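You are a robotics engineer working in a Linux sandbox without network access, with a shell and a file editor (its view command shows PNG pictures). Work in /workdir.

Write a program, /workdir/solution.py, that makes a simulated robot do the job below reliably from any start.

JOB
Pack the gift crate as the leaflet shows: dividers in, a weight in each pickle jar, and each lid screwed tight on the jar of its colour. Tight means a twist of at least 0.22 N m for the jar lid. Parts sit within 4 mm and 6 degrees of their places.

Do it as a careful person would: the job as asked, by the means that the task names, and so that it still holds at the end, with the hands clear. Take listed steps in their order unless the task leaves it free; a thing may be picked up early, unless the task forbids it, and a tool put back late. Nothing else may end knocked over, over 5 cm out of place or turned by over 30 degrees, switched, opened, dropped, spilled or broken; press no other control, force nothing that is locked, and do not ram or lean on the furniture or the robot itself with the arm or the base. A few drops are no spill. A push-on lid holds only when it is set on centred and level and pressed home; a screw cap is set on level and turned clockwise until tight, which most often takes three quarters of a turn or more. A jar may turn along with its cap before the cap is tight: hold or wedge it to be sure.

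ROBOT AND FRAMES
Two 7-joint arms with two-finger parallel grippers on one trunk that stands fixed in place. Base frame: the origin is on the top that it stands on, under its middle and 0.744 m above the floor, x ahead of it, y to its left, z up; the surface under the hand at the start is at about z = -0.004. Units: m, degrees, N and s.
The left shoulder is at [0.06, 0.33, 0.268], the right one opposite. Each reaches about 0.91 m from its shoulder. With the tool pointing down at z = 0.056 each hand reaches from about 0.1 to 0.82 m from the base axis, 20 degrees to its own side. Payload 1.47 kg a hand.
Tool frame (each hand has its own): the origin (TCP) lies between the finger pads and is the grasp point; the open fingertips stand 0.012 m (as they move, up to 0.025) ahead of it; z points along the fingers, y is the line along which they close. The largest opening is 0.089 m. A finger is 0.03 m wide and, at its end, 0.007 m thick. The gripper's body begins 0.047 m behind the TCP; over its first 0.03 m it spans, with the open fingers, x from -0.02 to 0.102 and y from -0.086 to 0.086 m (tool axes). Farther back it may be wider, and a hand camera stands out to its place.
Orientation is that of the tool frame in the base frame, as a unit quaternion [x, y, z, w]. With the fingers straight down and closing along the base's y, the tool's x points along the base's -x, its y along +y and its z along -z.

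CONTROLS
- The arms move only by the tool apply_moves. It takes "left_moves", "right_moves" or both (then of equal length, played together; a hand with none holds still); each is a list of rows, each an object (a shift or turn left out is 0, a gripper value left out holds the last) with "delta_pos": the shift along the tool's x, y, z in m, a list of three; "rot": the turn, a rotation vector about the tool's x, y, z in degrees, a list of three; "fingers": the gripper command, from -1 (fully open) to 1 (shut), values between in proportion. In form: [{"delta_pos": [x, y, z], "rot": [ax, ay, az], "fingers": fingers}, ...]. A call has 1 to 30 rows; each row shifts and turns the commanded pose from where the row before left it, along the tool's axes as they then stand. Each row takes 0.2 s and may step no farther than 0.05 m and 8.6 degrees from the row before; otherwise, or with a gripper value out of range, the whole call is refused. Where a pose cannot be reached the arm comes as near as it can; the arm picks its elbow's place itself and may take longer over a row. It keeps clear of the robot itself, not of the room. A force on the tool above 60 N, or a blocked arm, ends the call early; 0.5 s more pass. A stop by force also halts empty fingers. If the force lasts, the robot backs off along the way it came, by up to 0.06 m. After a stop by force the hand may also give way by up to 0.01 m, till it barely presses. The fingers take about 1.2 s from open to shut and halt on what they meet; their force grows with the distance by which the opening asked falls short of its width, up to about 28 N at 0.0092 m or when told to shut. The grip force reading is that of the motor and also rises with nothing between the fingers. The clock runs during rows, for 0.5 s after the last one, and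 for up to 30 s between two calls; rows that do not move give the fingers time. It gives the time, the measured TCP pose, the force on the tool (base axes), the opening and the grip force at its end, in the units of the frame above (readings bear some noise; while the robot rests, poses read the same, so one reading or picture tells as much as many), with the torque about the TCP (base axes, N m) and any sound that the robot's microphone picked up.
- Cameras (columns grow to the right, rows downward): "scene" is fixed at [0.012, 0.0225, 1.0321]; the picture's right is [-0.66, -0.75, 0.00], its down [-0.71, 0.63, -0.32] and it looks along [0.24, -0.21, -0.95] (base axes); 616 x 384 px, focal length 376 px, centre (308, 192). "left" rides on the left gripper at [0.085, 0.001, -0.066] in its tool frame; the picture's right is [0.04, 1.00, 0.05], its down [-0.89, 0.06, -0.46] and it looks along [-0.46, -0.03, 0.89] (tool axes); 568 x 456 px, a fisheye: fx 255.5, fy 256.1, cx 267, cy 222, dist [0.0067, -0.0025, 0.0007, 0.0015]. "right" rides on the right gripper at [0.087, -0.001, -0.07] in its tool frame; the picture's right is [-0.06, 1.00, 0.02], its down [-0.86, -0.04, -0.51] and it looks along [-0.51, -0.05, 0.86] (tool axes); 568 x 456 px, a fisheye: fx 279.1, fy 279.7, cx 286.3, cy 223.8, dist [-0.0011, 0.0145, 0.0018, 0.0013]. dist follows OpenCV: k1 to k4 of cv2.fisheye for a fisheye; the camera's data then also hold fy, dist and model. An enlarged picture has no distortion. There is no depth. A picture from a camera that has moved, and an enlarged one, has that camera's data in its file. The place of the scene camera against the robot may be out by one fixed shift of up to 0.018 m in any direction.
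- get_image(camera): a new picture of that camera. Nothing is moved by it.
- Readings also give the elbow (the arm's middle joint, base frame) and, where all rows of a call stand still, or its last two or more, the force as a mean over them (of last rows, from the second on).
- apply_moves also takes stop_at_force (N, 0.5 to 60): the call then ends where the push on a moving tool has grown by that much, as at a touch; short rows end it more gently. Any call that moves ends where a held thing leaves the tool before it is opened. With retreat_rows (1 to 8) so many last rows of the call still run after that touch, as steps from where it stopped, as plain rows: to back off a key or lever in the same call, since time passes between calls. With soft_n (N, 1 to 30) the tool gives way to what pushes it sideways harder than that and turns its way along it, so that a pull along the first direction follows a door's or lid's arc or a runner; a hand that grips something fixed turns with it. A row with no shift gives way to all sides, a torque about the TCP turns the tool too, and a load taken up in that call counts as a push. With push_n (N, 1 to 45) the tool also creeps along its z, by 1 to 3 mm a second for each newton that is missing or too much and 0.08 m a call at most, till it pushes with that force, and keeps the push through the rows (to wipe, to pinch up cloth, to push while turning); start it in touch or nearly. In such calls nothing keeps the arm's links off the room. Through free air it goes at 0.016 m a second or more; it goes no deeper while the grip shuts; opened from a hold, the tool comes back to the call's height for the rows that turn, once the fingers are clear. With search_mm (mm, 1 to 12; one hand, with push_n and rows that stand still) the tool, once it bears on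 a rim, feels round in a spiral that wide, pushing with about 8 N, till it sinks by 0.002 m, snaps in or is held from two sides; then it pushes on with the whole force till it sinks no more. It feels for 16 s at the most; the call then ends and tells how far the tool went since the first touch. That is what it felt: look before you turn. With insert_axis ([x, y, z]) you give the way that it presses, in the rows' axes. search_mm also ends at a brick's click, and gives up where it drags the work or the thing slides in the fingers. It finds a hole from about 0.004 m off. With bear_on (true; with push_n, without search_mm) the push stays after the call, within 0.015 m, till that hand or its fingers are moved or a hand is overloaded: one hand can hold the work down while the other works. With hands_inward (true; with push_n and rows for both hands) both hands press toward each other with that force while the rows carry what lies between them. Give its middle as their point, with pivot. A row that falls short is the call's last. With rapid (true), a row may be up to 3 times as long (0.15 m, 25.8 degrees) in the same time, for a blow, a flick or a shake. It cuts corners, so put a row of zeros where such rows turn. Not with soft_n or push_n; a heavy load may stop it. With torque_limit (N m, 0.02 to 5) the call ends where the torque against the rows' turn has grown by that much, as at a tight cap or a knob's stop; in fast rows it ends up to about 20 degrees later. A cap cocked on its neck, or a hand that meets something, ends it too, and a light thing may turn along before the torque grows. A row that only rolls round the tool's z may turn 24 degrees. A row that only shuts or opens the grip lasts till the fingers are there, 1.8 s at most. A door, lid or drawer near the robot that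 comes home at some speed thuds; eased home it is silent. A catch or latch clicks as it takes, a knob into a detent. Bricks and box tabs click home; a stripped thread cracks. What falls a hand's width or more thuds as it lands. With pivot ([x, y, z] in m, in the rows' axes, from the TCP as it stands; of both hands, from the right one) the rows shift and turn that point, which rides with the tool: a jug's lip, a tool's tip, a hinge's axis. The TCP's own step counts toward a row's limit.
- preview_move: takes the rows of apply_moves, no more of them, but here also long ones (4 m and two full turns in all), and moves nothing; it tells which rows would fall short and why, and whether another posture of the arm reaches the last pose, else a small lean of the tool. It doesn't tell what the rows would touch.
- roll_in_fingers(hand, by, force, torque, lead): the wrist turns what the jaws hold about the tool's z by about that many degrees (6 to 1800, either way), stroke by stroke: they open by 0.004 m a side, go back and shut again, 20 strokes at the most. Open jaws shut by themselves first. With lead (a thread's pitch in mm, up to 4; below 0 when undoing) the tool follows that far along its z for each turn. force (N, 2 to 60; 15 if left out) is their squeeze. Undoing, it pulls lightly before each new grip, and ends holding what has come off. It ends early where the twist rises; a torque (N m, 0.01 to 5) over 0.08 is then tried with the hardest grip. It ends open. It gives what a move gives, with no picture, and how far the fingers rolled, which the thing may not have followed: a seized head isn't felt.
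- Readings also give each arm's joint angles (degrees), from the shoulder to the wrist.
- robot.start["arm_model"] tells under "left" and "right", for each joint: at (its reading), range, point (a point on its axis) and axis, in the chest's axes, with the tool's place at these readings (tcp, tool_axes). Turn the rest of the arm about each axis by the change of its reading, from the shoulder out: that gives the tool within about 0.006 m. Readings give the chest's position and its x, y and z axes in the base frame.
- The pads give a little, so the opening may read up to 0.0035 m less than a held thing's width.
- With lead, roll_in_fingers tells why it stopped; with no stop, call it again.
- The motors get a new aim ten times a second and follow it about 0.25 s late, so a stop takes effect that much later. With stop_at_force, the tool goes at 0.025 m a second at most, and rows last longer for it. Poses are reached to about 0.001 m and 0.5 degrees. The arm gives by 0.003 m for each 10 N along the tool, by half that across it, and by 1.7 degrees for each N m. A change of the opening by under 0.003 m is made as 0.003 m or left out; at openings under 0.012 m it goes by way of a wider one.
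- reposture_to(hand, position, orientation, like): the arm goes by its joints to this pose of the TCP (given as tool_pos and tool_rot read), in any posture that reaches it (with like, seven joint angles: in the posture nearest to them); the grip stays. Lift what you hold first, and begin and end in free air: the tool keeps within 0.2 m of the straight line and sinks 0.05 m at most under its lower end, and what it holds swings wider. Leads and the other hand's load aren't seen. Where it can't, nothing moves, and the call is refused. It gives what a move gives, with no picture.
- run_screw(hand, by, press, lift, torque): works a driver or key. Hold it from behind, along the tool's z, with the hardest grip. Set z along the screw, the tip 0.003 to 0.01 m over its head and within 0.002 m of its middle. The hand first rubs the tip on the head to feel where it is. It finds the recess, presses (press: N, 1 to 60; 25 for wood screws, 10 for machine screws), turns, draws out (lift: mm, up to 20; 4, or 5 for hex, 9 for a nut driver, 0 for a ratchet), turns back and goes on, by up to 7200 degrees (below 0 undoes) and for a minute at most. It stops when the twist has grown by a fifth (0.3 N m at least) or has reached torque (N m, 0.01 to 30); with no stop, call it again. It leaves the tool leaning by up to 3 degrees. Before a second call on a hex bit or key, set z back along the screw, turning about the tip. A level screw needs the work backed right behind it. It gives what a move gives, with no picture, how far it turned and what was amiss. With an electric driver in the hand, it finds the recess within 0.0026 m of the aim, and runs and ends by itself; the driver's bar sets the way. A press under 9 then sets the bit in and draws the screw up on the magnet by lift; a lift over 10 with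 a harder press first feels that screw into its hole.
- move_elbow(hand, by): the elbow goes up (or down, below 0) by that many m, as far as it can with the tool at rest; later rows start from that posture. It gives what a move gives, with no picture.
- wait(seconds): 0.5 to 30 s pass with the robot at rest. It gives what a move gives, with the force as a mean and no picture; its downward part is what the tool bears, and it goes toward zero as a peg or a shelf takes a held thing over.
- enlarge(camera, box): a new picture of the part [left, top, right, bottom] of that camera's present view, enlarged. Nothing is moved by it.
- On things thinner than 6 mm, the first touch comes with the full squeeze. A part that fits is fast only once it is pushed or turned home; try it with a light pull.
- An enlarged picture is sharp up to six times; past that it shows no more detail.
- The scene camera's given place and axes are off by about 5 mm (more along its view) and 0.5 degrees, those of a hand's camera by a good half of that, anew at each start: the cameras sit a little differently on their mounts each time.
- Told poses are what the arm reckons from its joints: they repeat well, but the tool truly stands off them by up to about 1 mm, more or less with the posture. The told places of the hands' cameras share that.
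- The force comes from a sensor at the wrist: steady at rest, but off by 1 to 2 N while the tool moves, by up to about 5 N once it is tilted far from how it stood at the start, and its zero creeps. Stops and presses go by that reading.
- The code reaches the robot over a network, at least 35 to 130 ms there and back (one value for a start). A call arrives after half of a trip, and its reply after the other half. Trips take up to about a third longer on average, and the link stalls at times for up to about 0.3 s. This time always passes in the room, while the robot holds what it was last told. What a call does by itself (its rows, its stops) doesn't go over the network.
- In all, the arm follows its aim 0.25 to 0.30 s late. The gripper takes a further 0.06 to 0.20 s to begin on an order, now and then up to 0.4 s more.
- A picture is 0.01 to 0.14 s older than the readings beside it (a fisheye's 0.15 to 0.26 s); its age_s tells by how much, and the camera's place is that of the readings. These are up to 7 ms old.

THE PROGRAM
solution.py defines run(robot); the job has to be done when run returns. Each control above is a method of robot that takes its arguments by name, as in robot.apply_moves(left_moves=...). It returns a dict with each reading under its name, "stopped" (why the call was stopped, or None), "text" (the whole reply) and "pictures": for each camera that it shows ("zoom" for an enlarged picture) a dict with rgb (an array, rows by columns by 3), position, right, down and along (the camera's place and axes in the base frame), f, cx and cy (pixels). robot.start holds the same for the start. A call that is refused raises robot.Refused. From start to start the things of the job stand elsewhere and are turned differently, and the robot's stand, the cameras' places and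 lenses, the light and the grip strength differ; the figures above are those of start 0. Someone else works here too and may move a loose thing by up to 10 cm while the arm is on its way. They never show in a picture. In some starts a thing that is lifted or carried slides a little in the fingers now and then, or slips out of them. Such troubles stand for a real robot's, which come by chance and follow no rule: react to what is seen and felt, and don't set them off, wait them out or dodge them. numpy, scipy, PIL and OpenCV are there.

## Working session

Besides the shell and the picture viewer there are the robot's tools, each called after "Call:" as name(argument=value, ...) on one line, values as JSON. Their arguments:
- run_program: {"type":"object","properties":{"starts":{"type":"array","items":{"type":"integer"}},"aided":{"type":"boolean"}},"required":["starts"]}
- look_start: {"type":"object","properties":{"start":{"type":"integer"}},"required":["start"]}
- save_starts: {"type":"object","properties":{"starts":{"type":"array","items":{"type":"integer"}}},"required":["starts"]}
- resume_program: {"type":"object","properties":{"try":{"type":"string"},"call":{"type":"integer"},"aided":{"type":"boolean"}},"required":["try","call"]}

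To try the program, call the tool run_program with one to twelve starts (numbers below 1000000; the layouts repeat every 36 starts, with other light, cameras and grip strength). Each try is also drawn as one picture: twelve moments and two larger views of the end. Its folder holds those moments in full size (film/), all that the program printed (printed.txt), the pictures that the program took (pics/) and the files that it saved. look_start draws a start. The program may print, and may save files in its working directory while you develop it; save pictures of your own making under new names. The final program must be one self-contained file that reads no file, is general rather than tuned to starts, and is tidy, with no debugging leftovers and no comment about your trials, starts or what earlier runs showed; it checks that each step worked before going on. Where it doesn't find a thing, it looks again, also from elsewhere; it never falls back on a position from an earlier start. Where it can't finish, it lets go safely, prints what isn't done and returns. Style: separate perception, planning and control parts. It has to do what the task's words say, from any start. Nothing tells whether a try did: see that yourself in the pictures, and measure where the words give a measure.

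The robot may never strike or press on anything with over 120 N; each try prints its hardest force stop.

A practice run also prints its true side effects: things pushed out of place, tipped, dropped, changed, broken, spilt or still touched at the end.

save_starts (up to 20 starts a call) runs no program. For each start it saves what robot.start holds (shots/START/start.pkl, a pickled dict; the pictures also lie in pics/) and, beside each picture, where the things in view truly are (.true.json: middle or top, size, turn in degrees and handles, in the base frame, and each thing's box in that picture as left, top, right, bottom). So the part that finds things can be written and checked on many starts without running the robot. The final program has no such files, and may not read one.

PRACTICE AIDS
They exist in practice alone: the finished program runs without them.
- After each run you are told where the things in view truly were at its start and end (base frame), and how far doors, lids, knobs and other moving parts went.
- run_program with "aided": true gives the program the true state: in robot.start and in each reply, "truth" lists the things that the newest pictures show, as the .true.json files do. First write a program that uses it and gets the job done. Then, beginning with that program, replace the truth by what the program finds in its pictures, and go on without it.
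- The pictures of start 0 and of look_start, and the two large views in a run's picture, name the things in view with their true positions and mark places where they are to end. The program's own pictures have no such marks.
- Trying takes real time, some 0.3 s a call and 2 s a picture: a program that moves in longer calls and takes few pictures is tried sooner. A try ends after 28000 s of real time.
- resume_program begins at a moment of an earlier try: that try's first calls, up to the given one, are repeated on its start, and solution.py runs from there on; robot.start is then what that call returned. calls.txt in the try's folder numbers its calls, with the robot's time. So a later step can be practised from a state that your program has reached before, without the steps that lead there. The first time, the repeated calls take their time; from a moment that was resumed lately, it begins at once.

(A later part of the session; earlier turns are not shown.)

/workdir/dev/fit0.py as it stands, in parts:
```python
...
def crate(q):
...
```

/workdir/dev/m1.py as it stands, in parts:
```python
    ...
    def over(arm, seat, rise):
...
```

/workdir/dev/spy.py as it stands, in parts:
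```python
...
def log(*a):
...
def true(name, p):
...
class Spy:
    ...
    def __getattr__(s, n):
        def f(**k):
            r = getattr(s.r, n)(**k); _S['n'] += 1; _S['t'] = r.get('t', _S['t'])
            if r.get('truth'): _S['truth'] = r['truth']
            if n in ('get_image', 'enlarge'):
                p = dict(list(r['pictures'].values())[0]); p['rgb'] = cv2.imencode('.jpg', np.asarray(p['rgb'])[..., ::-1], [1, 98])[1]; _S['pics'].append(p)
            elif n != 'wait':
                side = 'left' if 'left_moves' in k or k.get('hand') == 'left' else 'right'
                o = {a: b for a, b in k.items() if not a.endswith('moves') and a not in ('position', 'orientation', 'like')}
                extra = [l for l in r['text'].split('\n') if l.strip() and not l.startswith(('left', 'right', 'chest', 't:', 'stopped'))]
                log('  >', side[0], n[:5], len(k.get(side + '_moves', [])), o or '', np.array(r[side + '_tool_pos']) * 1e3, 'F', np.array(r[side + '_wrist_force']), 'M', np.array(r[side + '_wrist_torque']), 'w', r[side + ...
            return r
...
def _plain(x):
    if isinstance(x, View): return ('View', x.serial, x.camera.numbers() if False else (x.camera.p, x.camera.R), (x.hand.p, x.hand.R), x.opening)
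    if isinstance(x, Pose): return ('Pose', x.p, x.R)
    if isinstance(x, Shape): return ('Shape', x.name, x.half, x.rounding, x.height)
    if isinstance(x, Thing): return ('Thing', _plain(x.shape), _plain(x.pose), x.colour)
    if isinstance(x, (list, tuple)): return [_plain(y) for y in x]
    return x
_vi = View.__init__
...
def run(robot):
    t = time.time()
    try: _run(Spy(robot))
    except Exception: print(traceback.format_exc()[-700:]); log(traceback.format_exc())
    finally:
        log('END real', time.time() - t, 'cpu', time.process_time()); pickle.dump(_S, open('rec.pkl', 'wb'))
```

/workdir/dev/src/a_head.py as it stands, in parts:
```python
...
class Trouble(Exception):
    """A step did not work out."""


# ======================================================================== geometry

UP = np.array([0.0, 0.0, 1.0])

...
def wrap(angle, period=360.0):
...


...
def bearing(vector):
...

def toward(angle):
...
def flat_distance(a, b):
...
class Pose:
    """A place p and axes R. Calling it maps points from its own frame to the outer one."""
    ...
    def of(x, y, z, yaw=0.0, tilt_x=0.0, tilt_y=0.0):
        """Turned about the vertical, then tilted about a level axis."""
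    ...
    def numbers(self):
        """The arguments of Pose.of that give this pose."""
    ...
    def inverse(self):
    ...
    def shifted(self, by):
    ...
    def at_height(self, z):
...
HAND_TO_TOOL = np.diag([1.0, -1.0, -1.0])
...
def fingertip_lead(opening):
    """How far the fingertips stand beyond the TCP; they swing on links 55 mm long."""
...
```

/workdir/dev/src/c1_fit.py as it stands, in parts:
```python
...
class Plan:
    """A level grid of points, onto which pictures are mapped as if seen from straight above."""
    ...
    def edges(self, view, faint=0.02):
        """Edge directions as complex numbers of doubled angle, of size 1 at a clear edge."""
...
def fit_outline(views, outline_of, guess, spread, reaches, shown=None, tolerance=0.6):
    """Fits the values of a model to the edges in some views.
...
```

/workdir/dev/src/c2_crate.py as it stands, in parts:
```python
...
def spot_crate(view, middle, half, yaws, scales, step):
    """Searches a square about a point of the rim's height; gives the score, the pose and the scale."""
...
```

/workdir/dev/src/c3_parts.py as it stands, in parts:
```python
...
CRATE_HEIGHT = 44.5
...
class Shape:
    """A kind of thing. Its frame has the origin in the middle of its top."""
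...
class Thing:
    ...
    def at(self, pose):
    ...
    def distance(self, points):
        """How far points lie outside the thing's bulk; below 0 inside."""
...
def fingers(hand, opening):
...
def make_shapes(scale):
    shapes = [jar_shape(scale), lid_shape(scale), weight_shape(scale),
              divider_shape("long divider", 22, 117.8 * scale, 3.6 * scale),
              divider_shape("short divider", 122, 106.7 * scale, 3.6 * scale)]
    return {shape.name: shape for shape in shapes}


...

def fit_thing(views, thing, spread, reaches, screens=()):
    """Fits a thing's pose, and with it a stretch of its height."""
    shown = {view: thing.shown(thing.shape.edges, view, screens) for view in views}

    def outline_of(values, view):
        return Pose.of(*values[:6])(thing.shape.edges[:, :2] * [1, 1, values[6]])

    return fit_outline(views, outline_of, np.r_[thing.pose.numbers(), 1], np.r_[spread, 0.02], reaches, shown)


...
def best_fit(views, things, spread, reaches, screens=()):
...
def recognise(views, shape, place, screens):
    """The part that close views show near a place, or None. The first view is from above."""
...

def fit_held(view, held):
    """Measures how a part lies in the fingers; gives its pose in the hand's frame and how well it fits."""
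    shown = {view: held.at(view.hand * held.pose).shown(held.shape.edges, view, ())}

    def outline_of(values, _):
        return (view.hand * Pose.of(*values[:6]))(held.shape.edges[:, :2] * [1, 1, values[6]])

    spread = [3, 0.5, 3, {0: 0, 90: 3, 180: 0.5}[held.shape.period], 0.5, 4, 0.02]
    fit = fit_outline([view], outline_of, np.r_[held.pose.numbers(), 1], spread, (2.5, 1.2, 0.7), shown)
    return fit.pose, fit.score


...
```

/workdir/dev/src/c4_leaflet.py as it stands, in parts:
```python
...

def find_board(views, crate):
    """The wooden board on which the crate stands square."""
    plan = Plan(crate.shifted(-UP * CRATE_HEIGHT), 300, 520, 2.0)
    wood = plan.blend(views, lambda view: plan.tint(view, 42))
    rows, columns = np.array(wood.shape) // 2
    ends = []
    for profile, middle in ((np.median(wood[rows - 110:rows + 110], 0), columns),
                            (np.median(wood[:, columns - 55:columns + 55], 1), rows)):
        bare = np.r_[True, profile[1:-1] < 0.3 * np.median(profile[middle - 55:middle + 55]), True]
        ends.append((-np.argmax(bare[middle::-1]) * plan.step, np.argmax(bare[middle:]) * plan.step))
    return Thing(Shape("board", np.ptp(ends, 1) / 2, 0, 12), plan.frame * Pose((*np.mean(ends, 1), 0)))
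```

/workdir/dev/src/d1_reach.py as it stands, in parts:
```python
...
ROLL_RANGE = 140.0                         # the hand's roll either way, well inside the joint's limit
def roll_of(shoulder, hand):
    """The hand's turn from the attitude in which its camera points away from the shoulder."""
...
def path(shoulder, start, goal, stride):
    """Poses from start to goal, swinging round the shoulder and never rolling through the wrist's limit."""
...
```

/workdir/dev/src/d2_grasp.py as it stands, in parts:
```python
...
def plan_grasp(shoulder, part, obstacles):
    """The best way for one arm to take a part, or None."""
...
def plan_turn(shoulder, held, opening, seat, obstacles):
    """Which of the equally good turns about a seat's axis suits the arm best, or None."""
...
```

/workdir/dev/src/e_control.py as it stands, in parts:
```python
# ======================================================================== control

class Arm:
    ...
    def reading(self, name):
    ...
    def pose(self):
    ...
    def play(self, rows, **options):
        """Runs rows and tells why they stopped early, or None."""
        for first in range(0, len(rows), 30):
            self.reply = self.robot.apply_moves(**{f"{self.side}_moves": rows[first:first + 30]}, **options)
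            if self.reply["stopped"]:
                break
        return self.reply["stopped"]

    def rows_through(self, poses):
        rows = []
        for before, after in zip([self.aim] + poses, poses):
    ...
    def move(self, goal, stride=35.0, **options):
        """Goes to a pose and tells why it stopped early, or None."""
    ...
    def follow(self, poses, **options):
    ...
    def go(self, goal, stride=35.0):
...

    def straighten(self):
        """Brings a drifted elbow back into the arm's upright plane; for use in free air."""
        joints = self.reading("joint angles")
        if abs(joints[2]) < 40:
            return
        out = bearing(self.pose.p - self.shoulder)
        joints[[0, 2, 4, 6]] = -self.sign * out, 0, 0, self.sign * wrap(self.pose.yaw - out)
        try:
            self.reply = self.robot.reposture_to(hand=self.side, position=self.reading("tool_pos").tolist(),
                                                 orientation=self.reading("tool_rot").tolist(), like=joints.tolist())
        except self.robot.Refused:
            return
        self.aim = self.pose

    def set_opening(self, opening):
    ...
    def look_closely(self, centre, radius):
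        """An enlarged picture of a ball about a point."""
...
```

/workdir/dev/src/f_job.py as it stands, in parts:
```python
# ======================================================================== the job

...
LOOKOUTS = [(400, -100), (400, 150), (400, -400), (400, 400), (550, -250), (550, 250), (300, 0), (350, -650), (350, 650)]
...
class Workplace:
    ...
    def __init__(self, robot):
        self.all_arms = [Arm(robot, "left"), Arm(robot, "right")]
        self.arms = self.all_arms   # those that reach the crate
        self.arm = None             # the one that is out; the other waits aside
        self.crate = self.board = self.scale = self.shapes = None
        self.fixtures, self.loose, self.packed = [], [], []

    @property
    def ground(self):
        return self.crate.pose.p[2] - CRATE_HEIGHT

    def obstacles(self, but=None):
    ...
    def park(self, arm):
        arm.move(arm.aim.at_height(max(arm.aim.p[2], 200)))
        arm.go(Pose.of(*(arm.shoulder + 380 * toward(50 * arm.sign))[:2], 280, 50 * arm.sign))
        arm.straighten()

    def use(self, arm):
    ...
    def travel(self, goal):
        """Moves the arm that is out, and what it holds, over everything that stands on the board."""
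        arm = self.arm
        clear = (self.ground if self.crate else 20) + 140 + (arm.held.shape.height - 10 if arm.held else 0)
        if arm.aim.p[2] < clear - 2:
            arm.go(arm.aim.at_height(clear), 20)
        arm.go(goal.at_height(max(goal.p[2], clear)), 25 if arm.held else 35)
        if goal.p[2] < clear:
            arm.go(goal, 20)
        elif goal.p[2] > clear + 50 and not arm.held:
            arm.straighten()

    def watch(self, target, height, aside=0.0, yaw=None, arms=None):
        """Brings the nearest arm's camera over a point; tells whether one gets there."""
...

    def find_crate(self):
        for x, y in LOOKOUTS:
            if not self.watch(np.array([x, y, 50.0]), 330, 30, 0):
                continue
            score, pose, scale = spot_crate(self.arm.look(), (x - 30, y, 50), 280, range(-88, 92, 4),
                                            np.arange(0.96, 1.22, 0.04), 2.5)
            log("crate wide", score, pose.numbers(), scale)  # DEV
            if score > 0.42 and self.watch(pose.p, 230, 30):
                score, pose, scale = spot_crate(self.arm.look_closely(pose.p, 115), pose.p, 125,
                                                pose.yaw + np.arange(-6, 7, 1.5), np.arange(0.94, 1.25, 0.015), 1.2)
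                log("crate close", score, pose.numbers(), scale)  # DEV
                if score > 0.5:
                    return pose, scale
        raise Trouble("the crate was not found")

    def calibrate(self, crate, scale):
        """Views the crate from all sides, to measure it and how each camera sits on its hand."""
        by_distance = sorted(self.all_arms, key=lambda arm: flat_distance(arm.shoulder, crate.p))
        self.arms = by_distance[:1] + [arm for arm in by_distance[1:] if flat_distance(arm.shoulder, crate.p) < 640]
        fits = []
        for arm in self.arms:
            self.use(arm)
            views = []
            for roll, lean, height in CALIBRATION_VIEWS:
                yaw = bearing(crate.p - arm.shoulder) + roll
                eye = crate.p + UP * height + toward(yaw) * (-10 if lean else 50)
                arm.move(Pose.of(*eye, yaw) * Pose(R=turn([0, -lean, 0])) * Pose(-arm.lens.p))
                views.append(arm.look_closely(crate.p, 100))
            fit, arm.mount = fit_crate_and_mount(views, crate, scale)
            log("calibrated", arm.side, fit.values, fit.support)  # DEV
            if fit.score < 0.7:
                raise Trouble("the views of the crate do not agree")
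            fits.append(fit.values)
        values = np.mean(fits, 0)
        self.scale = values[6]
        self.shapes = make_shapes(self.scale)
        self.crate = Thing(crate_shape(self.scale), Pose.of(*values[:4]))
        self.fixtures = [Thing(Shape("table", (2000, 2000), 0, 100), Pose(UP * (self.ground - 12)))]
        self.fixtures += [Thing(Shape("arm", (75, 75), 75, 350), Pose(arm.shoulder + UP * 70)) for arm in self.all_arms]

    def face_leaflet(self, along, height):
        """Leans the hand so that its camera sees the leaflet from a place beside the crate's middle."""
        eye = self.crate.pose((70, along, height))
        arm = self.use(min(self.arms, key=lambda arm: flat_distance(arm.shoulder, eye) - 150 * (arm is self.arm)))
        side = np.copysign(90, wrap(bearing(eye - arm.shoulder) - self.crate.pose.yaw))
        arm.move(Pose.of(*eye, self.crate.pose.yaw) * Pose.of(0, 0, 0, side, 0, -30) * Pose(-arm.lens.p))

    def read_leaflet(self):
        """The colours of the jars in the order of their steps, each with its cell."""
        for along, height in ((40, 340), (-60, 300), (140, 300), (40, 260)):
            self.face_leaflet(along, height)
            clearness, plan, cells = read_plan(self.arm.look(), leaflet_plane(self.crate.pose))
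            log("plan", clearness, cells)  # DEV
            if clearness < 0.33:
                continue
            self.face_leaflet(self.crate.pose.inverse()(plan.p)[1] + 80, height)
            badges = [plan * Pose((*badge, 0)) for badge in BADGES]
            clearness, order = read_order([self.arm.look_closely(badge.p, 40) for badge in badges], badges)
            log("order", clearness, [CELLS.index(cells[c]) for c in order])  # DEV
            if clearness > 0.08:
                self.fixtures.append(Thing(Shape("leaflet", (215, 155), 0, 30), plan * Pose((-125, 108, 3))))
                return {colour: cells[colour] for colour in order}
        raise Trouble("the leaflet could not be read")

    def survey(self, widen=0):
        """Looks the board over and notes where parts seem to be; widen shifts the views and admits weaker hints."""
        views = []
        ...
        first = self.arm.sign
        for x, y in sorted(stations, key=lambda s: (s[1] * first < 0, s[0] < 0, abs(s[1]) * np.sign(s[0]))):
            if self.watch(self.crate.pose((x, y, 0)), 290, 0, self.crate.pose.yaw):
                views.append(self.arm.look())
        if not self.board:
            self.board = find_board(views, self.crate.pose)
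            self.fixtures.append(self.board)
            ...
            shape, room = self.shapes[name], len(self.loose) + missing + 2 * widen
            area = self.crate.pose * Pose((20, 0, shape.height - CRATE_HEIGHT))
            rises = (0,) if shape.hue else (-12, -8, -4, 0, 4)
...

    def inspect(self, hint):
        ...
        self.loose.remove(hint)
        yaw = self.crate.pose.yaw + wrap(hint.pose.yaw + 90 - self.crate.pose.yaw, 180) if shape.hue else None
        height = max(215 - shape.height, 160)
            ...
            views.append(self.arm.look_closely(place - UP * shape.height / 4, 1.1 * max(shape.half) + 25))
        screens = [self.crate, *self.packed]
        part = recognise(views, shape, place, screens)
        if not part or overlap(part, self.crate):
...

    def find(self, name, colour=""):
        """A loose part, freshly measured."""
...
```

View /workdir/view/a.png

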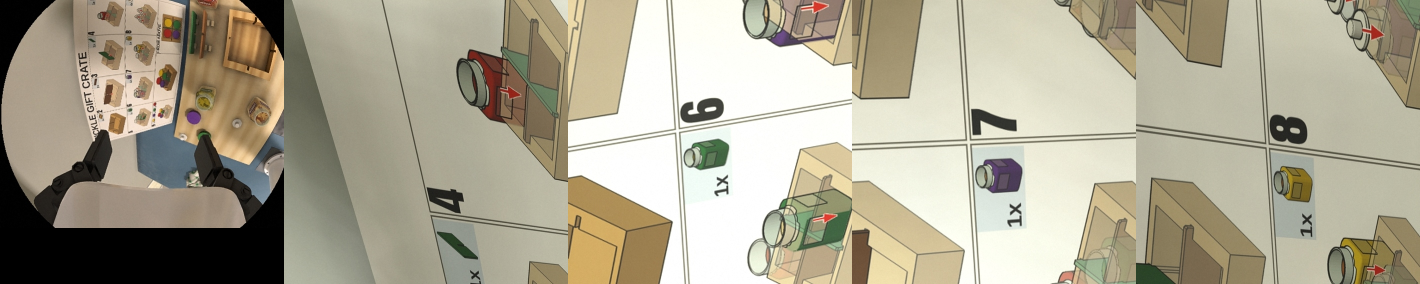

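```bash
cd /workdir/dev
python3 - <<'E'
s=open('src/f_job.py').read()
s=s.replace('''        self.crate = self.board = self.scale = self.shapes = None
''','''        self.crate = self.board = self.scale = self.shapes = None
        self.bench = Pose(UP * 20)  # on the board, where the crate stood at first
''')
s=s.replace("return self.crate.pose.p[2] - CRATE_HEIGHT","return self.bench.p[2]").replace("(self.ground if self.crate else 20) + 140","self.ground + 140")
s=s.replace('''        self.fixtures = [Thing(Shape("table"''','''        self.bench = self.crate.pose.shifted(-UP * CRATE_HEIGHT)
        self.fixtures = [Thing(Shape("table"''')
s=s.replace('''        arm.move(arm.aim.at_height(max(arm.aim.p[2], 200)))
''','''        arm.move(arm.aim.at_height(max(arm.aim.p[2], 200)))
        arm.unwind()
''')
a=s.index('    def face_leaflet'); b=s.index('    def read_leaflet')
s=s[:a]+'''    def face_leaflet(self, along, height):
        """Leans the hand so that its camera faces the leaflet's slope, that far to the left of the crate."""
        middle = self.bench((70, along, height))
        arm = self.use(min(self.arms, key=lambda arm: flat_distance(arm.shoulder, middle) - 150 * (arm is self.arm)))
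        side = np.copysign(90, wrap(bearing(middle - arm.shoulder) - self.bench.yaw))
        arm.move(Pose(middle, self.bench.R) * Pose.of(0, 0, 0, side, 0, -30) * Pose((130, 0, 0) - arm.lens.p))

'''+s[b:]
s=s.replace("((40, 340), (-60, 300), (140, 300), (40, 260))","((20, 400), (-80, 360), (120, 360), (20, 320))").replace("self.crate.pose.inverse()(plan.p)","self.bench.inverse()(plan.p)")
s=s.replace("self.watch(self.crate.pose((x, y, 0)), 290, 0, self.crate.pose.yaw)","self.watch(self.bench((x, y, 0)), 335, 0, self.bench.yaw)").replace("self.crate.pose * Pose((20, 0, shape.height - CRATE_HEIGHT))","self.bench * Pose((20, 0, shape.height))").replace("find_board(views, self.crate.pose)","find_board(views, self.bench)")
s=s.replace("self.crate.pose.yaw + wrap(hint.pose.yaw + 90 - self.crate.pose.yaw, 180)","self.bench.yaw + wrap(hint.pose.yaw + 90 - self.bench.yaw, 180)")
s=s.rstrip()+'''

    def screens(self, view, but=None):
        """What may hide a thing in the crate from a view."""
        held = [self.arm.held.at(view.hand * self.arm.held.pose)] if self.arm.held else []
        return [thing for thing in [self.crate, *self.packed, *held] if thing is not but]

    def shift_crate(self, pose):
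        change = pose * self.crate.pose.inverse()
        for thing in [self.crate, *self.packed]:
            thing.pose = change * thing.pose

    def view_crate(self, hover):
        """Views the crate from a hand's pose given in its frame and from beside that, and notes where it stands."""
        for _ in range(3):
            views, before = [], self.crate.pose
            for back in (65, 0):
                self.travel((before * hover).shifted(-back * toward((before * hover).yaw)))
                views.append(self.arm.look_closely(before((0, 0, 15)), 105))
            fit = track_crate(views, self.crate, self.scale, lambda view: self.screens(view, self.crate))
            log("crate", fit.values[:4], fit.support, true("gift crate", before.p))  # DEV
            if fit.score < 0.6:
                self.shift_crate(self.find_crate([before.p[:2]], [self.arm])[0].at_height(before.p[2]))
                continue
            self.shift_crate(fit.pose)
            if flat_distance(fit.pose.p, before.p) < 10:
                return views
        raise Trouble("the crate does not show clearly")


'''
s=s.replace('''    def find_crate(self):
        for x, y in LOOKOUTS:
            if not self.watch(np.array([x, y, 50.0]), 330, 30, 0):''','''    def find_crate(self, lookouts, arms):
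        for x, y in lookouts:
            if not self.watch(np.array([x, y, 50.0]), 330, 30, 0, arms):''').replace("self.watch(pose.p, 230, 30):","self.watch(pose.p, 230, 30, None, arms):")
s=s.replace("screens = [self.crate, *self.packed]\n        part = recognise(views, shape, place, screens)","part = recognise(views, shape, place, self.screens)")
s=s.replace("# ======================================================================== the job","# ======================================================================== control: looking about")
open('src/f_look.py','w').write(s)
import os; os.remove('src/f_job.py')
s=open('src/c4_leaflet.py').read()
s=s.replace('def find_board(views, crate):\n    """The wooden board on which the crate stands square."""\n    plan = Plan(crate.shifted(-UP * CRATE_HEIGHT),','def find_board(views, bench):\n    """The wooden board, given a pose on its top that is square with it."""\n    plan = Plan(bench,')
open('src/c4_leaflet.py','w').write(s)
s=open('src/c3_parts.py').read()
s=s.replace("reaches, screens=()):","reaches, screens):").replace("thing.shown(thing.shape.edges, view, screens)","thing.shown(thing.shape.edges, view, screens(view))").replace('''a stretch of its height."""''','''a stretch of its height; screens(view) lists what may hide it."""''')
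s=s[:s.index('def fit_held')]+'''def fit_held(view, held, spread):
    """Fits a part's pose in the hand's frame."""
    shown = {view: held.at(view.hand * held.pose).shown(held.shape.edges, view, ())}

    def outline_of(values, _):
        return (view.hand * Pose.of(*values[:6]))(held.shape.edges[:, :2])

    return fit_outline([view], outline_of, held.pose.numbers(), spread, (2.5, 1.2, 0.7), shown)


def track_crate(views, crate, scale, screens):
    """Fits the crate where it was, and where it may have been pushed to."""
    _, pushed, _ = spot_crate(views[0], crate.pose.p, 130, crate.pose.yaw + np.arange(-15, 16, 1.5), [scale], 1.2)
    return best_fit(views, [crate, crate.at(pushed)], [3, 3, 1, 2, 0, 0], (2.5, 1.2, 0.7), screens)


'''
open('src/c3_parts.py','w').write(s)
s=open('src/a_head.py').read()
s=s.replace('''    """A step did not work out."""
''','''    """A step did not work out."""


class Slipped(Trouble):
    """A part fell out of the fingers."""
''')
open('src/a_head.py','w').write(s)
s=open('src/e_control.py').read()
s=s.replace("====== control","====== control: the arms")
s=s.replace('''            if self.reply["stopped"]:
                break
        return self.reply["stopped"]
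''','''            if self.reply["stopped"]:
                break
        if self.held and ("left the tool" in str(self.reply["stopped"]) or self.opening < 1.5):
            raise Slipped(f"the {self.held} slipped out of the fingers")
        return self.reply["stopped"]
''')
s=s.replace('''    def straighten(self):''','''    def creep(self, goal, stride=1.3, force=5.0):
        """Goes slowly to a pose; tells whether it got there without meeting anything."""
        poses = path(self.shoulder, self.aim, goal, stride)
        return not any(self.follow(poses[first:first + 12], stop_at_force=force) for first in range(0, len(poses), 12))

    def press_down(self, force):
        """Sinks until what is below bears that force."""
        self.play([{}] * 3, push_n=force, insert_axis=(HAND_TO_TOOL @ -self.pose.R[2]).tolist())
        self.aim = self.aim.at_height(self.pose.p[2])

    def twist(self, angle, stride, push, **options):
        """Turns the held thing clockwise about its axis while pushing; tells why it stopped early, or None."""
        count = int(np.ceil(angle / stride))
        row = {"rot": (HAND_TO_TOOL @ -self.pose.R[2] * angle / count).tolist()}
        stopped = self.play([row] * count, push_n=push, pivot=(HAND_TO_TOOL @ self.held.pose.p / 1000).tolist(), **options)
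        self.aim = self.pose
        return stopped

    def unwind(self):
        """Rolls the hand back from near its joint's limit."""
        roll = self.sign * self.reading("joint angles")[6]
        if abs(roll) > 100:
            self.follow([self.aim * Pose.of(0, 0, 0, -np.sign(roll) * yaw) for yaw in range(8, 81, 8)])

    def straighten(self):''')
open('src/e_control.py','w').write(s)
E
cat > src/g_job.py <<'E'
# ======================================================================== control: the job's steps

CELL_OFFSET = 25.9      # of a cell's middle from the crate's, at unit scale
DIVIDER_RISE = 5.7      # of a seated divider's top edge over the crate's rim
FLOOR = 5.7             # the thickness of the crate's floor
LID_ON_RIM, LID_ON_THREAD, LID_HOME = 15.5, 8.0, 3.7   # heights of a lid's top over its jar's rim
TIGHT = 0.34            # N m; well above the 0.22 asked for
FEELING_STEPS = [np.zeros(3)] + [radius * toward(way + 30 * radius) for radius in (1, 2) for way in (0, 180, 60, 240, 120, 300)]


class Packer(Workplace):
    """Takes the parts and puts them in their places."""

    def view_held(self):
        held = self.arm.held
        middle = (self.arm.pose * held.pose)((0, 0, -held.shape.height / 3))
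        return self.arm.look_closely(middle, 1.2 * max(held.shape.half) + 15)

    def grasp(self, part, grasp):
        """Takes a part off the ground."""
        arm = self.arm
        self.travel(grasp.hand.at_height(max(self.ground + 140, grasp.hand.p[2] + 40)))
        arm.set_opening(grasp.opening)
        for rise, stride in ((30, 5), (0, 2.5)):
            view = arm.look_closely(part.pose((0, 0, -part.shape.height / 3)), 1.2 * max(part.shape.half) + 15)
            fit = fit_thing([view], part, [1, 1, 1, 0.5, 0, 0], (2, 1), self.screens)
            log("still there", fit.pose.p - part.pose.p, fit.score, true(part.shape.name, part.pose.p))  # DEV
            if fit.score < 0.45 or flat_distance(fit.pose.p, part.pose.p) > 2.5:
                raise Trouble(f"the {part} is no longer where it was seen")
            if not arm.creep(grasp.hand.shifted(UP * rise), stride):
                raise Trouble(f"the hand met something on its way to the {part}")
        in_hand = arm.pose.inverse() * part.pose
        arm.set_opening(0)
        log("shut", arm.opening - grasp.width, in_hand)  # DEV
        if not -min(4.5, grasp.width / 2) < arm.opening - grasp.width < 2.5:
            arm.set_opening(grasp.opening)
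            raise Trouble(f"the fingers did not shut on the {part}")
        self.loose.remove(part)
        arm.held = part.at(in_hand.shifted((0, -in_hand.p[1], 0)))
        self.first_seen = fit_held(self.view_held(), arm.held, [1, 0.5, 1, 2 * bool(part.shape.period), 0.5, 1])
        log("held", self.first_seen.values, self.first_seen.score, arm.pose, true(part.shape.name, part.pose.p))  # DEV
        arm.go(arm.aim.shifted(UP * 25), 6)

    def take(self, name, colour):
        part = self.find(name, colour)
        log("found", part, part.pose, true(name, part.pose.p))  # DEV
        self.stood = part.pose.p[2] - self.ground
        grasp = plan_grasp(self.arm.shoulder, part, self.obstacles(part))
        if not grasp:
            raise Trouble(f"there is no way to take the {part}")
        log("grasp", grasp.cost, part.pose.inverse() * grasp.hand, grasp.opening - grasp.width)  # DEV
        self.grasp(part, grasp)

    def check_held(self):
        """Notes how the part has slid in the fingers since it was taken."""
        arm, view, before = self.arm, self.view_held(), self.first_seen
        fit = fit_held(view, arm.held.at(before.pose), [1, 0.5, 1, 2 * bool(arm.held.shape.period), 0.5, 1])
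        log("slid", arm.held, fit.values - before.values, fit.score - before.score, arm.pose, true(arm.held.shape.name, arm.pose.p))  # DEV

    def bring_over(self, base, seat, yaw=None):
        """Carries the held part over a seat given in the frame of the crate or of a jar, and measures all anew.

        Gives the hand's pose for that seat.
        """
        arm = self.arm
        if yaw is None:
            yaw = plan_turn(arm.shoulder, arm.held, arm.opening, base.pose * seat, self.obstacles())
        if yaw is None:
            raise Trouble(f"the arm cannot bring the {arm.held} to its place")
        seat = seat * Pose.of(0, 0, 0, yaw)
        hover = self.crate.pose.inverse() * base.pose * seat * arm.held.pose.inverse()
        views = self.view_crate(hover.at_height(max(135, 88 + arm.held.shape.height)))
        if base is not self.crate:
            fit = fit_thing(views, base, [1.5, 1.5, 0.7, 2, 0, 0], (2.5, 1.2, 0.7), lambda view: self.screens(view, base))
            log("jar", fit.values[:4], fit.values[:4] - base.pose.numbers()[:4], fit.support, true("jar", base.pose.p))  # DEV
            if fit.score < 0.4:
                raise Trouble(f"the {base} does not show in its cell")
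            seat = Pose.of(0, 0, 0, base.pose.yaw - fit.pose.yaw) * seat
            base.pose = fit.pose
        self.check_held()
        return base.pose * seat * arm.held.pose.inverse()

    def feel_into(self, goal, entry):
        """Lowers the hand from the entry's height above a goal; where the part catches, tries a little to the side."""
        arm = self.arm
        arm.creep(goal.shifted(UP * entry), 4)
        for step in FEELING_STEPS:
            if step.any():
                arm.go(arm.aim.shifted(UP * 2), 2)
                arm.go(goal.shifted(step).at_height(arm.aim.p[2] + 1), 2)
            if arm.creep(goal.shifted(step)):
                log("in", arm.held, step, goal.inverse() * arm.pose)  # DEV
                return
            log("caught", arm.held, step, goal.inverse() * arm.pose)  # DEV
        raise Trouble(f"the {arm.held} does not go into its place")

    def release(self):
        """Opens the fingers a little and draws them off; gives the part as it then stands."""
        arm = self.arm
        part, arm.held = arm.held.at(arm.pose * arm.held.pose), None
        arm.set_opening(arm.opening + 8)
        arm.go(arm.aim.shifted(UP * 25), 5)
        return part

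    def confirm(self, part, base, seat):
        """Looks whether a part that was let go sits on its seat, and notes it as packed."""
        hover = self.crate.pose.inverse() * Pose.of(*part.pose.p, self.arm.pose.yaw)
        views = self.view_crate(hover.at_height(135))
        wanted = Pose.of(*(base.pose * seat).p, part.pose.yaw)
        fit = fit_thing(views, part.at(wanted), [2, 2, 2, 2 * bool(part.shape.period), 2, 2], (3, 1.5, 0.8),
                        lambda view: self.screens(view, None if base is self.crate else base))
        miss = wanted.inverse() * fit.pose
        log("confirm", part, miss, fit.support, true(part.shape.name, wanted.p))  # DEV
        if fit.score < 0.45 or np.linalg.norm(miss.p) > 4 or miss.tilt > 6:
            raise Trouble(f"the {part} does not sit right")
        self.packed.append(part.at(fit.pose))

    def set_down(self):
        """Stands the held part on a free spot of the board."""
        arm = self.arm
        goal = plan_rest(arm.shoulder, arm.held, arm.opening, self.bench, self.obstacles())
        self.travel(goal.shifted(UP * 40))
        arm.creep(goal.shifted(UP * 8), 3)
        arm.creep(goal.shifted(-UP * 5))
        arm.press_down(3)
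        self.loose.append(self.release())

    def stand_in_crate(self, seat, entry):
        goal = self.bring_over(self.crate, seat)
        self.feel_into(goal.shifted(UP * 5), entry)
        self.arm.press_down(5)
        log("seated", goal.inverse() * self.arm.pose)  # DEV
        self.confirm(self.release(), self.crate, seat)

    def put_divider(self, yaw):
        self.stand_in_crate(Pose.of(0, 0, DIVIDER_RISE, yaw), 42)

    def put_jar(self, cell):
        x, y = np.array(cell) * CELL_OFFSET * self.scale
        self.stand_in_crate(Pose((x, y, self.stood + FLOOR - CRATE_HEIGHT)), 48)

    def jar(self, colour):
        return next(thing for thing in self.packed if thing.shape.name == "jar" and thing.colour == colour)

    def need_straight_grip(self):
        if self.arm.held.pose.tilt > 5:
            raise Trouble(f"the {self.arm.held} has to be taken straight from above")

    def put_weight(self, colour):
        """The fingers do not fit into the neck, so they let go with their tips just over the rim."""
        self.need_straight_grip()
        jar = self.jar(colour)
        goal = self.bring_over(jar, Pose())
        self.feel_into(goal.at_height(jar.pose.p[2] + 2.5 + fingertip_lead(self.arm.opening)), 18)
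        self.confirm(self.release(), jar, Pose(-UP * 1))

    def regrip_lid(self):
        """Lets go of a lid, rolls the hand back above its neighbours and takes it again."""
        arm = self.arm
        held, width, grip = arm.held, arm.opening, arm.pose
        lid = self.release()
        goal = Pose.of(*lid.pose.p[:2], grip.p[2], bearing(grip.p - arm.shoulder) + ROLL_RANGE)
        arm.go(goal.shifted(UP * 25))
        if not (arm.creep(goal.shifted(UP * 12), 4) and arm.creep(goal)):
            log("regrip touched")  # DEV
        arm.set_opening(0)
        arm.held = held.at(Pose((0, 0, lid.pose.p[2] - arm.pose.p[2])))
        if abs(arm.opening - width) > 3:
            raise Trouble(f"the fingers did not shut on the {held}")

    def put_lid(self, colour):
        self.need_straight_grip()
        arm, jar = self.arm, self.jar(colour)
        seat = Pose(UP * LID_ON_THREAD)
        yaw = ROLL_RANGE - 15 - roll_of(arm.shoulder, jar.pose * arm.held.pose.inverse())
        goal = self.bring_over(jar, seat, yaw)
        idle = arm.reading("wrist_torque")[2]
        self.feel_into(goal.shifted(UP * 3), 10)
        arm.press_down(6)
        turned = torque = 0
        while torque < TIGHT:
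            height = (arm.pose * arm.held.pose).p[2] - jar.pose.p[2]
            log("screw", turned, height, torque, arm.reading("wrist_force"), arm.pose.p[:2] - jar.pose.p[:2], arm.pose.tilt)  # DEV
            if turned > 900:
                raise Trouble(f"the {arm.held} does not get tight")
            if roll_of(arm.shoulder, arm.pose) < 10 - ROLL_RANGE:
                self.regrip_lid()
            room = roll_of(arm.shoulder, arm.pose) + ROLL_RANGE
            angle, stride, push = (5, 1.7, 14) if torque > 0.09 else (min(room, 60), 6, 8) if height > LID_HOME + 2 else (min(room, 20), 4, 10)
            arm.twist(angle, stride, push, torque_limit=0.6)
            turned += angle
            torque = arm.reading("wrist_torque")[2] - idle
        log("tight", turned, (arm.pose * arm.held.pose).p[2] - jar.pose.p[2], torque, arm.reading("wrist_force"))  # DEV
        self.confirm(self.release(), jar, Pose(UP * LID_HOME))

    def pack(self, name, colour, put, place):
        """Takes a part and puts it in; after a mishap, finds the part again and starts over."""
        for _ in range(6):
            try:
                self.take(name, colour)
                put(place)
                return
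            except Slipped as slip:
                log("SLIP", slip, self.arm.pose)  # DEV
                self.arm.held = None
                raise
            except Trouble as trouble:
                log("TROUBLE", trouble)  # DEV
                if self.arm.held:
                    self.set_down()
        raise Trouble("it did not work in several tries")


def run(robot):
    packer = Packer(robot)
    for arm in packer.all_arms:
        packer.park(arm)
    packer.calibrate(*packer.find_crate(LOOKOUTS, packer.all_arms))
    _S["scale"] = packer.scale  # DEV
    cells = packer.read_leaflet()
    packer.survey()
    steps = [("long divider", "", packer.put_divider, 90), ("short divider", "", packer.put_divider, 0)]
    steps += [("jar", colour, packer.put_jar, cell) for colour, cell in cells.items()]
    steps += [("weight", "", packer.put_weight, colour) for colour in cells]
    steps += [("lid", colour, packer.put_lid, colour) for colour in cells]
    for step in steps:
        packer.pack(*step)
    packer.park(packer.arm)
E
cat >> src/d2_grasp.py <<'E'
def plan_rest(shoulder, held, opening, bench, obstacles):
    """The hand's pose that stands the held part upright on the freest spot beside the crate."""
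    standing = [thing for thing in obstacles if thing.shape.marker is not None]
    spots = [bench * Pose((x, side * y, held.shape.height))
             for x, y, side in itertools.product((-70, -35, 0, 35, 70, 105), (150, 190, 230, 270), (1, -1))]

    def room(spot):
        return min(thing.distance(spot.at_height(thing.pose.p[2]).p) for thing in standing) - flat_distance(spot.p, shoulder) / 20

    for spot in sorted(spots, key=room, reverse=True):
        yaw = plan_turn(shoulder, held, opening, spot, obstacles)
        if yaw is not None and 270 < flat_distance(spot.p, shoulder) < 620:
            return spot * Pose.of(0, 0, 0, yaw) * held.pose.inverse()
    raise Trouble(f"there is no place to stand the {held}")


E
sed -i "s/    return x$/    return None if callable(x) else x/; s/'refit'/'track_crate'/; s/traceback.format_exc()\[-700:\]/traceback.format_exc()[-130:]/" spy.py; ./build.sh
```

```text
1413 ../solution.py
```

Call:
run_program(starts=[18,3], aided=true)

```text
start 18: the program ran to its end; ended at 2436 s after 1591 calls; force stops 0; side effects: none; picture: runs/013_start18/film.png
truly, at the start (base frame, m): long divider middle [0.461, -0.023, 0.032], turned 88.0 degrees; short divider middle [0.49, -0.026, 0.032], turned 88.0 degrees; chilli pickle jar middle [0.452, -0.133, 0.05], turned 80.0 degrees; pickle weight middle [0.311, 0.215, 0.019], turned 116.0 degrees; lime pickle jar middle [0.43, 0.151, 0.05], turned -85.0 degrees; pickle weight middle [0.211, -0.171, 0.019], turned -103.0 degrees; garlic pickle jar middle [0.268, 0.143, 0.05], turned 77.0 degrees; pickle weight middle [0.482, 0.342, 0.019], turned -33.0 degrees; mango pickle jar middle [0.299, -0.215, 0.05], turned -88.0 degrees; pickle weight middle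 [0.28, -0.307, 0.019], turned 24.0 degrees; jar lid middle [0.478, -0.293, 0.017], turned 44.0 degrees; jar lid middle [0.402, 0.307, 0.017], turned 170.0 degrees; jar lid middle [0.458, 0.241, 0.017], turned 161.0 degrees; jar lid middle [0.37, -0.315, 0.017], turned 15.0 degrees; gift crate middle [0.333, -0.022, 0.031], turned -92.0 degrees; pickle crate leaflet middle [0.628, 0.088, 0.131], turned -92.0 degrees
truly, at the end (base frame, m): long divider middle [0.334, -0.021, 0.038], turned 89.0 degrees; short divider middle [0.334, -0.021, 0.038], turned -1.0 degrees; chilli pickle jar middle [0.364, 0.008, 0.055], turned 87.0 degrees; pickle weight middle [0.306, 0.009, 0.084], turned 102.0 degrees; lime pickle jar middle [0.303, -0.05, 0.055], turned -91.0 degrees; garlic pickle jar middle [0.305, 0.009, 0.055], turned 89.0 degrees; pickle weight middle [0.362, -0.05, 0.084], turned -78.0 degrees; mango pickle jar middle [0.362, -0.051, 0.055], turned -91.0 degrees; pickle weight middle [0.304, -0.051, 0.084], turned 68.0 degrees; jar lid middle [0.364, 0.008, 0.092], turned -42.0 degrees; jar lid middle [0.402, 0.307, 0.017], turned 170.0 degrees; jar lid middle [0.458, 0.241, 0.017], turned 161.0 degrees; jar lid middle [0.37, -0.315, 0.017], turned 15.0 degrees; striped towel middle [0.281, -0.555, 0.021], its own corners [[0.277, -0.498, 0.001], [0.177, -0.632, 0.001], [0.386, -0.636, 0.002], [0.248, -0.489, 0.048]], 24% lying open; checked napkin middle [0.31, 0.577, 0.013], its own corners [[0.355, 0.63, -0.001], [0.389, 0.529, 0.026], [0.299, 0.421, -0.001], [0.207, 0.674, 0.0]], 39% lying open
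y", line 1341, in pack
    raise Trouble("it did not work in several tries")
<run_path>.Trouble: it did not work in several tries

start 3: the program ran to its end; ended at 2055 s after 1342 calls; force stops 0; side effects: none; picture: runs/013_start3/film.png
truly, at the start (base frame, m): long divider middle [0.467, -0.092, 0.026], turned 92.0 degrees; short divider middle [0.425, -0.094, 0.026], turned 92.0 degrees; lime pickle jar middle [0.26, -0.252, 0.045], turned -80.0 degrees; pickle weight middle [0.217, 0.0, 0.012], turned -83.0 degrees; chilli pickle jar middle [0.352, -0.266, 0.045], turned -128.0 degrees; pickle weight middle [0.254, -0.306, 0.012], turned -158.0 degrees; mango pickle jar middle [0.188, 0.084, 0.045], turned -103.0 degrees; pickle weight middle [0.349, 0.195, 0.012], turned -156.0 degrees; garlic pickle jar middle [0.297, 0.02, 0.045], turned 29.0 degrees; pickle weight middle [0.274, -0.417, 0.012], turned 109.0 degrees; jar lid middle [0.34, 0.255, 0.01], turned 127.0 degrees; jar lid middle [0.452, 0.159, 0.01], turned -157.0 degrees; jar lid middle [0.41, -0.329, 0.01], turned -75.0 degrees; jar lid middle [0.475, -0.425, 0.01], turned -164.0 degrees; pickle crate leaflet middle [0.6, -0.086, 0.123], turned -88.0 degrees; gift crate middle [0.314, -0.098, 0.025], turned -88.0 degrees
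truly, at the end (base frame, m): long divider middle [0.314, -0.098, 0.032], turned 93.0 degrees; short divider middle [0.315, -0.098, 0.032], turned 3.0 degrees; lime pickle jar middle [0.342, -0.069, 0.05], turned -88.0 degrees; pickle weight middle [0.287, -0.127, 0.081], turned 60.0 degrees; chilli pickle jar middle [0.286, -0.127, 0.05], turned -87.0 degrees; pickle weight middle [0.344, -0.127, 0.081], turned -103.0 degrees; mango pickle jar middle [0.284, -0.071, 0.05], turned -88.0 degrees; garlic pickle jar middle [0.343, -0.126, 0.05], turned 3.0 degrees; pickle weight middle [0.284, -0.072, 0.081], turned 169.0 degrees; jar lid middle [0.342, -0.069, 0.089], turned -47.0 degrees; jar lid middle [0.452, 0.159, 0.01], turned -157.0 degrees; jar lid middle [0.41, -0.329, 0.01], turned -75.0 degrees; jar lid middle [0.475, -0.425, 0.01], turned -164.0 degrees; striped towel middle [0.299, -0.634, 0.013], its own corners [[0.291, -0.577, -0.007], [0.2, -0.718, -0.006], [0.409, -0.707, -0.006], [0.261, -0.57, 0.04]], 24% lying open; checked napkin middle [0.25, 0.497, 0.005], its own corners [[0.291, 0.553, -0.009], [0.332, 0.454, 0.018], [0.249, 0.341, -0.009], [0.14, 0.586, -0.008]], 39% lying open
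y", line 1341, in pack
    raise Trouble("it did not work in several tries")
<run_path>.Trouble: it did not work in several tries
```

```bash
cd /workdir/runs; grep END 013*/log.txt; grep -hE ' (caught|seated|confirm|TROUBLE|tight|order) ' 013_start18/log.txt | head -28 | sed 's/TRUE.*top/top/' | cut -c1-130; grep -hE ' screw ' 013_start18/log.txt | head -22 | cut -d' ' -f5-; echo; grep -hE ' (caught|TROUBLE|tight|order|confirm.*lid) ' 013_start3/log.txt | head -8 | cut -c1-130
```

```text
013_start18/log.txt:1591 t2436 p441 END real 2039.39 cpu 202.59
013_start3/log.txt:1342 t2055 p358 END real 1740.48 cpu 143.37
72 t115 p21 order 0.31 [0, 3, 2, 1]
151 t254 p42 seated [0.44 -0.63 2.04 -0.22 -0.08 0.08]
160 t264 p44 confirm long divider [0.59 -0.44 0.44 0.09 0.02 -0.55] [0.99 0.97] top 60 yaw 88.0 tilt 0
195 t321 p52 seated [0.39 -0.01 2.22 0.06 0.02 -0.38]
204 t331 p54 confirm short divider [0.73 0.55 0.71 0.29 -0.01 -0.10] [0.90 0.99] top 60 yaw -1.0 tilt 0
245 t387 p64 seated [-0.01 -0.27 -0.64 0.11 0.00 0.12]
254 t396 p66 confirm red jar [-0.42 -0.33 0.35 -0.33 1.35 -1.20] [0.68 0.89] top 96 yaw 89.0 tilt 0
297 t462 p76 seated [-0.09 -0.11 0.62 -0.08 -0.00 -0.01]
306 t471 p78 confirm green jar [-0.77 0.32 -0.47 0.34 -0.50 -0.99] [0.73 0.76] top 96 yaw -91.0 tilt 0
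460 t730 p122 seated [0.06 0.01 1.93 0.18 -0.01 -0.00]
469 t739 p124 confirm purple jar [0.42 0.30 0.12 0.09 -1.74 1.24] [0.62 0.78] top 95 yaw 89.0 tilt 0
506 t798 p132 seated [0.09 0.12 -0.65 -0.06 -0.36 -0.02]
515 t806 p134 confirm yellow jar [-0.62 0.35 -1.04 -0.36 0.52 -0.96] [0.71 0.91] top 95 yaw -91.0 tilt 0
535 t835 p139 TROUBLE the weight has to be taken straight from above
565 t879 p144 TROUBLE the weight has to be taken straight from above
616 t950 p154 confirm weight [-0.01 0.62 1.41 -0.00 -1.91 -0.33] [0.94 0.78] top 94 yaw -122.0 tilt 0
657 t1002 p164 confirm weight [0.44 -0.92 1.55 0.00 -1.48 -0.55] [0.98 0.68] top 94 yaw 68.0 tilt 0
769 t1172 p195 confirm weight [0.28 0.13 1.37 0.00 -0.41 -1.56] [0.89 0.79] top 94 yaw 102.0 tilt 0
810 t1226 p205 confirm weight [-1.17 0.42 1.66 0.00 0.73 -1.58] [0.97 0.78] top 94 yaw -78.0 tilt 0
852 t1296 p213 TROUBLE the right arm did not get to [364.   8. 140.]: fell short
1065 t1621 p280 TROUBLE no red lid was found
1281 t1956 p347 TROUBLE no red lid was found
1306 t1998 p354 TROUBLE the left arm did not get to [362. 104. 274.]: fell short
1524 t2334 p421 TROUBLE no red lid was found
1591 t2436 p441 TROUBLE the left arm did not get to [304. 621. 280.]: fell short
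0 8.27 0 [-1.70 -1.30 6.60] [-0.60 0.05] 2.04
60 7.46 0.02 [-1.20 -1.00 6.60] [-0.30 1.55] 1.61
120 6.56 0.03 [-0.90 -0.50 5.50] [0.70 1.65] 1.17
180 5.85 0.03 [-1.90 -0.90 8.00] [1.10 1.85] 0.90
240 5.35 0.03 [-0.80 0.30 6.70] [1.10 1.45] 0.83
260 5.15 0.03 [-1.60 -0.30 8.80] [1.20 1.45] 0.80

76 t128 p21 order 0.33 [0, 3, 2, 1]
502 t764 p121 TROUBLE the weight has to be taken straight from above
638 t973 p149 TROUBLE the left arm did not get to [343. -70. 135.]: fell short
641 t983 p149 TROUBLE the left arm did not get to [304. 621. 280.]: fell short
865 t1322 p216 TROUBLE no green lid was found
893 t1363 p224 TROUBLE the right arm did not get to [ 304. -621.  280.]: fell short
1122 t1725 p291 TROUBLE no green lid was found
1342 t2055 p358 TROUBLE no green lid was found
```

```bash
cd /workdir/runs/013_start18; awk '$1>=838 && $1<=852' log.txt | grep -v screw | cut -d' ' -f1,4- | sed -E 's/([0-9]\.[0-9]{4})[0-9]+/\1/g' | cut -c1-200; awk '$1>=1304 && $1<=1306 || $1>=1589' log.txt | grep '>' | head -6 | cut -c1-150; grep -E ' (slid|shut) ' log.txt | head -12 | cut -d' ' -f4- | cut -c1-75; awk '$1>=306 && $1<=420' log.txt | grep -E 'recog|found|still' | cut -c1-170;  awk '$1>=516 && $1<=600' log.txt | grep -E 'found|grasp' | cut -c1-170
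```

```text
839 crate [333.4 -21.4 52.8 -1.07] [0.95 0.77] TRUE gift [333. -21.] top 53 yaw -91.0 tilt 0
839 jar [362.5 6.65 94.9 -2.90] [0.16 -0.13 -0.43 -1.72] [0.53 0.75] TRUE chilli [362.   7.] top 95 yaw 89.0 tilt 0
841 slid red lid [0.20 0.06 0.49 -0.00 0.11 -0.24] 0.02 [361.8 6.20 185.9 173.2 1.41 -1.46] TRUE jar [362.   7.] top 171 yaw -142.0 tilt 2
842   > r apply 12 {'stop_at_force': 5.0} [361.8 6.90 141.7] F [-0.30 0.20 0.00] M [-0.02 -0.03 0.01] w 48.40  
843   > r apply 4 {'stop_at_force': 5.0} [361.4 6.30 130.7] F [0.10 0.20 0.20] M [-0.03 0.02 0.01] w 48.40  
844   > r apply 10 {'stop_at_force': 5.0} [361.5 6.50 119.7] F [-0.10 0.40 0.10] M [-0.05 0.00 0.01] w 48.40  
844 in red lid [0.00 0.00 0.00] [0.08 -0.35 -0.64 0.05 0.13 -0.00]
845   > r apply 3 {'push_n': 6, 'insert_axis': [0.0224, -0.0273, 0.9993]} [361.9 6.70 117.6] F [-1.70 -1.30 6.60] M [-0.32 0.09 -0.02] w 48.40  
846   > r apply 10 {'push_n': 8, 'pivot': [-0.0004, 0.0, 0.0144], 'torque_limit': 0.6} [362.2 8.20 116.8] F [-1.20 -1.00 6.60] M [-0.26 0.35 0.03] w 48.40  
847   > r apply 10 {'push_n': 8, 'pivot': [-0.0004, 0.0, 0.0144], 'torque_limit': 0.6} [363.2 8.30 115.9] F [-0.90 -0.50 5.50] M [0.01 0.11 0.04] w 48.40  
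848   > r apply 10 {'push_n': 8, 'pivot': [-0.0004, 0.0, 0.0144], 'torque_limit': 0.6} [363.6 8.50 115.2] F [-1.90 -0.90 8.00] M [-0.08 0.09 0.04] w 48.40  
849   > r apply 10 {'push_n': 8, 'pivot': [-0.0004, 0.0, 0.0144], 'torque_limit': 0.6} [363.6 8.10 114.7] F [-0.80 0.30 6.70] M [-0.04 0.11 0.04] w 48.40  
850   > r apply 5 {'push_n': 10, 'pivot': [-0.0004, 0.0, 0.0144], 'torque_limit': 0.6} [363.7 8.10 114.5] F [-1.60 -0.30 8.80] M [-0.04 0.14 0.04] w 48.40  
851   > r apply 3  [363.7 7.90 114.6] F [0.10 0.10 0.10] M [-0.01 0.02 0.01] w 56.60  
852   > r apply 8  [362.9 6.30 134.2] F [-0.30 0.20 -0.40] M [-0.02 -0.03 0.00] w 56.60  
852 TROUBLE the right arm did not get to [364.   8. 140.]: fell short
1304 t1989 p354   > r apply 1  [183.6 -99.9 277.0] F [0.30 -0.80 0.10] M [0.13 0.05 0.00] w 56.60  
1305 t1994 p354   > r apply 24  [304.4 -621.9 280.5] F [0.60 -0.40 0.20] M [0.07 0.10 0.00] w 56.60  
1306 t1998 p354   > l apply 19  [360.6 103.2 276.3] F [1.20 0.30 0.50] M [-0.03 0.16 -0.01] w 22.60  
1590 t2430 p441   > l apply 1  [156.3 68.6 273.7] F [0.90 -0.40 0.20] M [0.07 0.09 -0.04] w 22.60  
1591 t2436 p441   > l apply 25  [301.9 621.2 277.6] F [0.70 -0.20 0.20] M [0.05 0.08 -0.03] w 22.60  
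<run_path>.Trouble: it did not work in several tries
shut -0.16 [0.08 -0.30 -4.16 0.13 -0.16 -0.00]
slid long divider [0.07 0.04 -0.27 -0.24 -0.01 -0.07] -0.09 [333.0 -21.4 18
shut -0.16 [26.0 -0.19 -4.33 -0.21 0.24 0.08]
slid short divider [-0.07 0.53 0.21 -0.04 -0.00 0.65] 0.00 [306.9 -20.8 188
shut -0.30 [0.16 -0.26 -9.09 -30.0 0.06 0.34]
slid red jar [-0.13 -0.28 0.11 -0.05 0.07 0.03] -0.02 [363.5 6.70 223.5 29.
shut -0.30 [0.38 0.15 -8.64 30.0 0.14 -0.09]
slid green jar [0.25 -0.01 0.16 -0.11 0.07 0.34] -0.01 [302.8 -49.7 223.4 -
shut -0.30 [0.34 0.02 -9.09 120.3 -0.04 0.11]
slid purple jar [-0.49 -0.05 -0.16 -0.56 0.35 0.22] -0.03 [304.8 9.20 222.8
shut -0.30 [0.12 0.02 -8.98 -29.9 -0.22 0.06]
slid yellow jar [-0.13 -0.03 -0.10 -0.18 0.19 -0.07] -0.06 [361.8 -51.3 223
355 t549 p93 recognise jar [299.1 -214.6 90.1 2.63 0.00 0.00 0.95] [0.92 0.96] 46.16 0.75
363 t564 p95 recognise jar [267.8 143.0 89.5 76.7 0.00 0.00 0.98] [0.84 0.96] 320.83 0.31
411 t654 p110 recognise jar [249.5 -511.5 83.3 35.5 0.00 0.00 1.00] [0.42 0.38] 48.08 0.40
417 t663 p112 recognise jar [235.3 -525.9 93.1 9.93 0.00 0.00 1.00] [0.38 0.30] 55.75 0.27
521 t814 p136 found weight [210.8 -171.1 29.6 0.00 0.00 0.00] TRUE pickle [ 211. -171.] top 29 yaw -103.0 tilt 0
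521 t814 p136 grasp 10.25 [2.17 3.76 18.6 60.0 -8.66 5.00] 12.00
551 t860 p141 found weight [280.2 -306.5 29.9 0.00 0.00 0.00] TRUE pickle [ 280. -307.] top 29 yaw 24.0 tilt 0
551 t860 p141 grasp 9.20 [4.34 0.00 18.6 0.00 0.00 10.00] 12.00
581 t905 p146 found weight [328.5 -210.6 30.5 0.00 0.00 0.00] TRUE pickle [ 328. -211.] top 29 yaw -135.0 tilt 0
581 t905 p146 grasp -2.80 [0.00 0.00 19.0 30.0 0.00 0.00] 12.00
```

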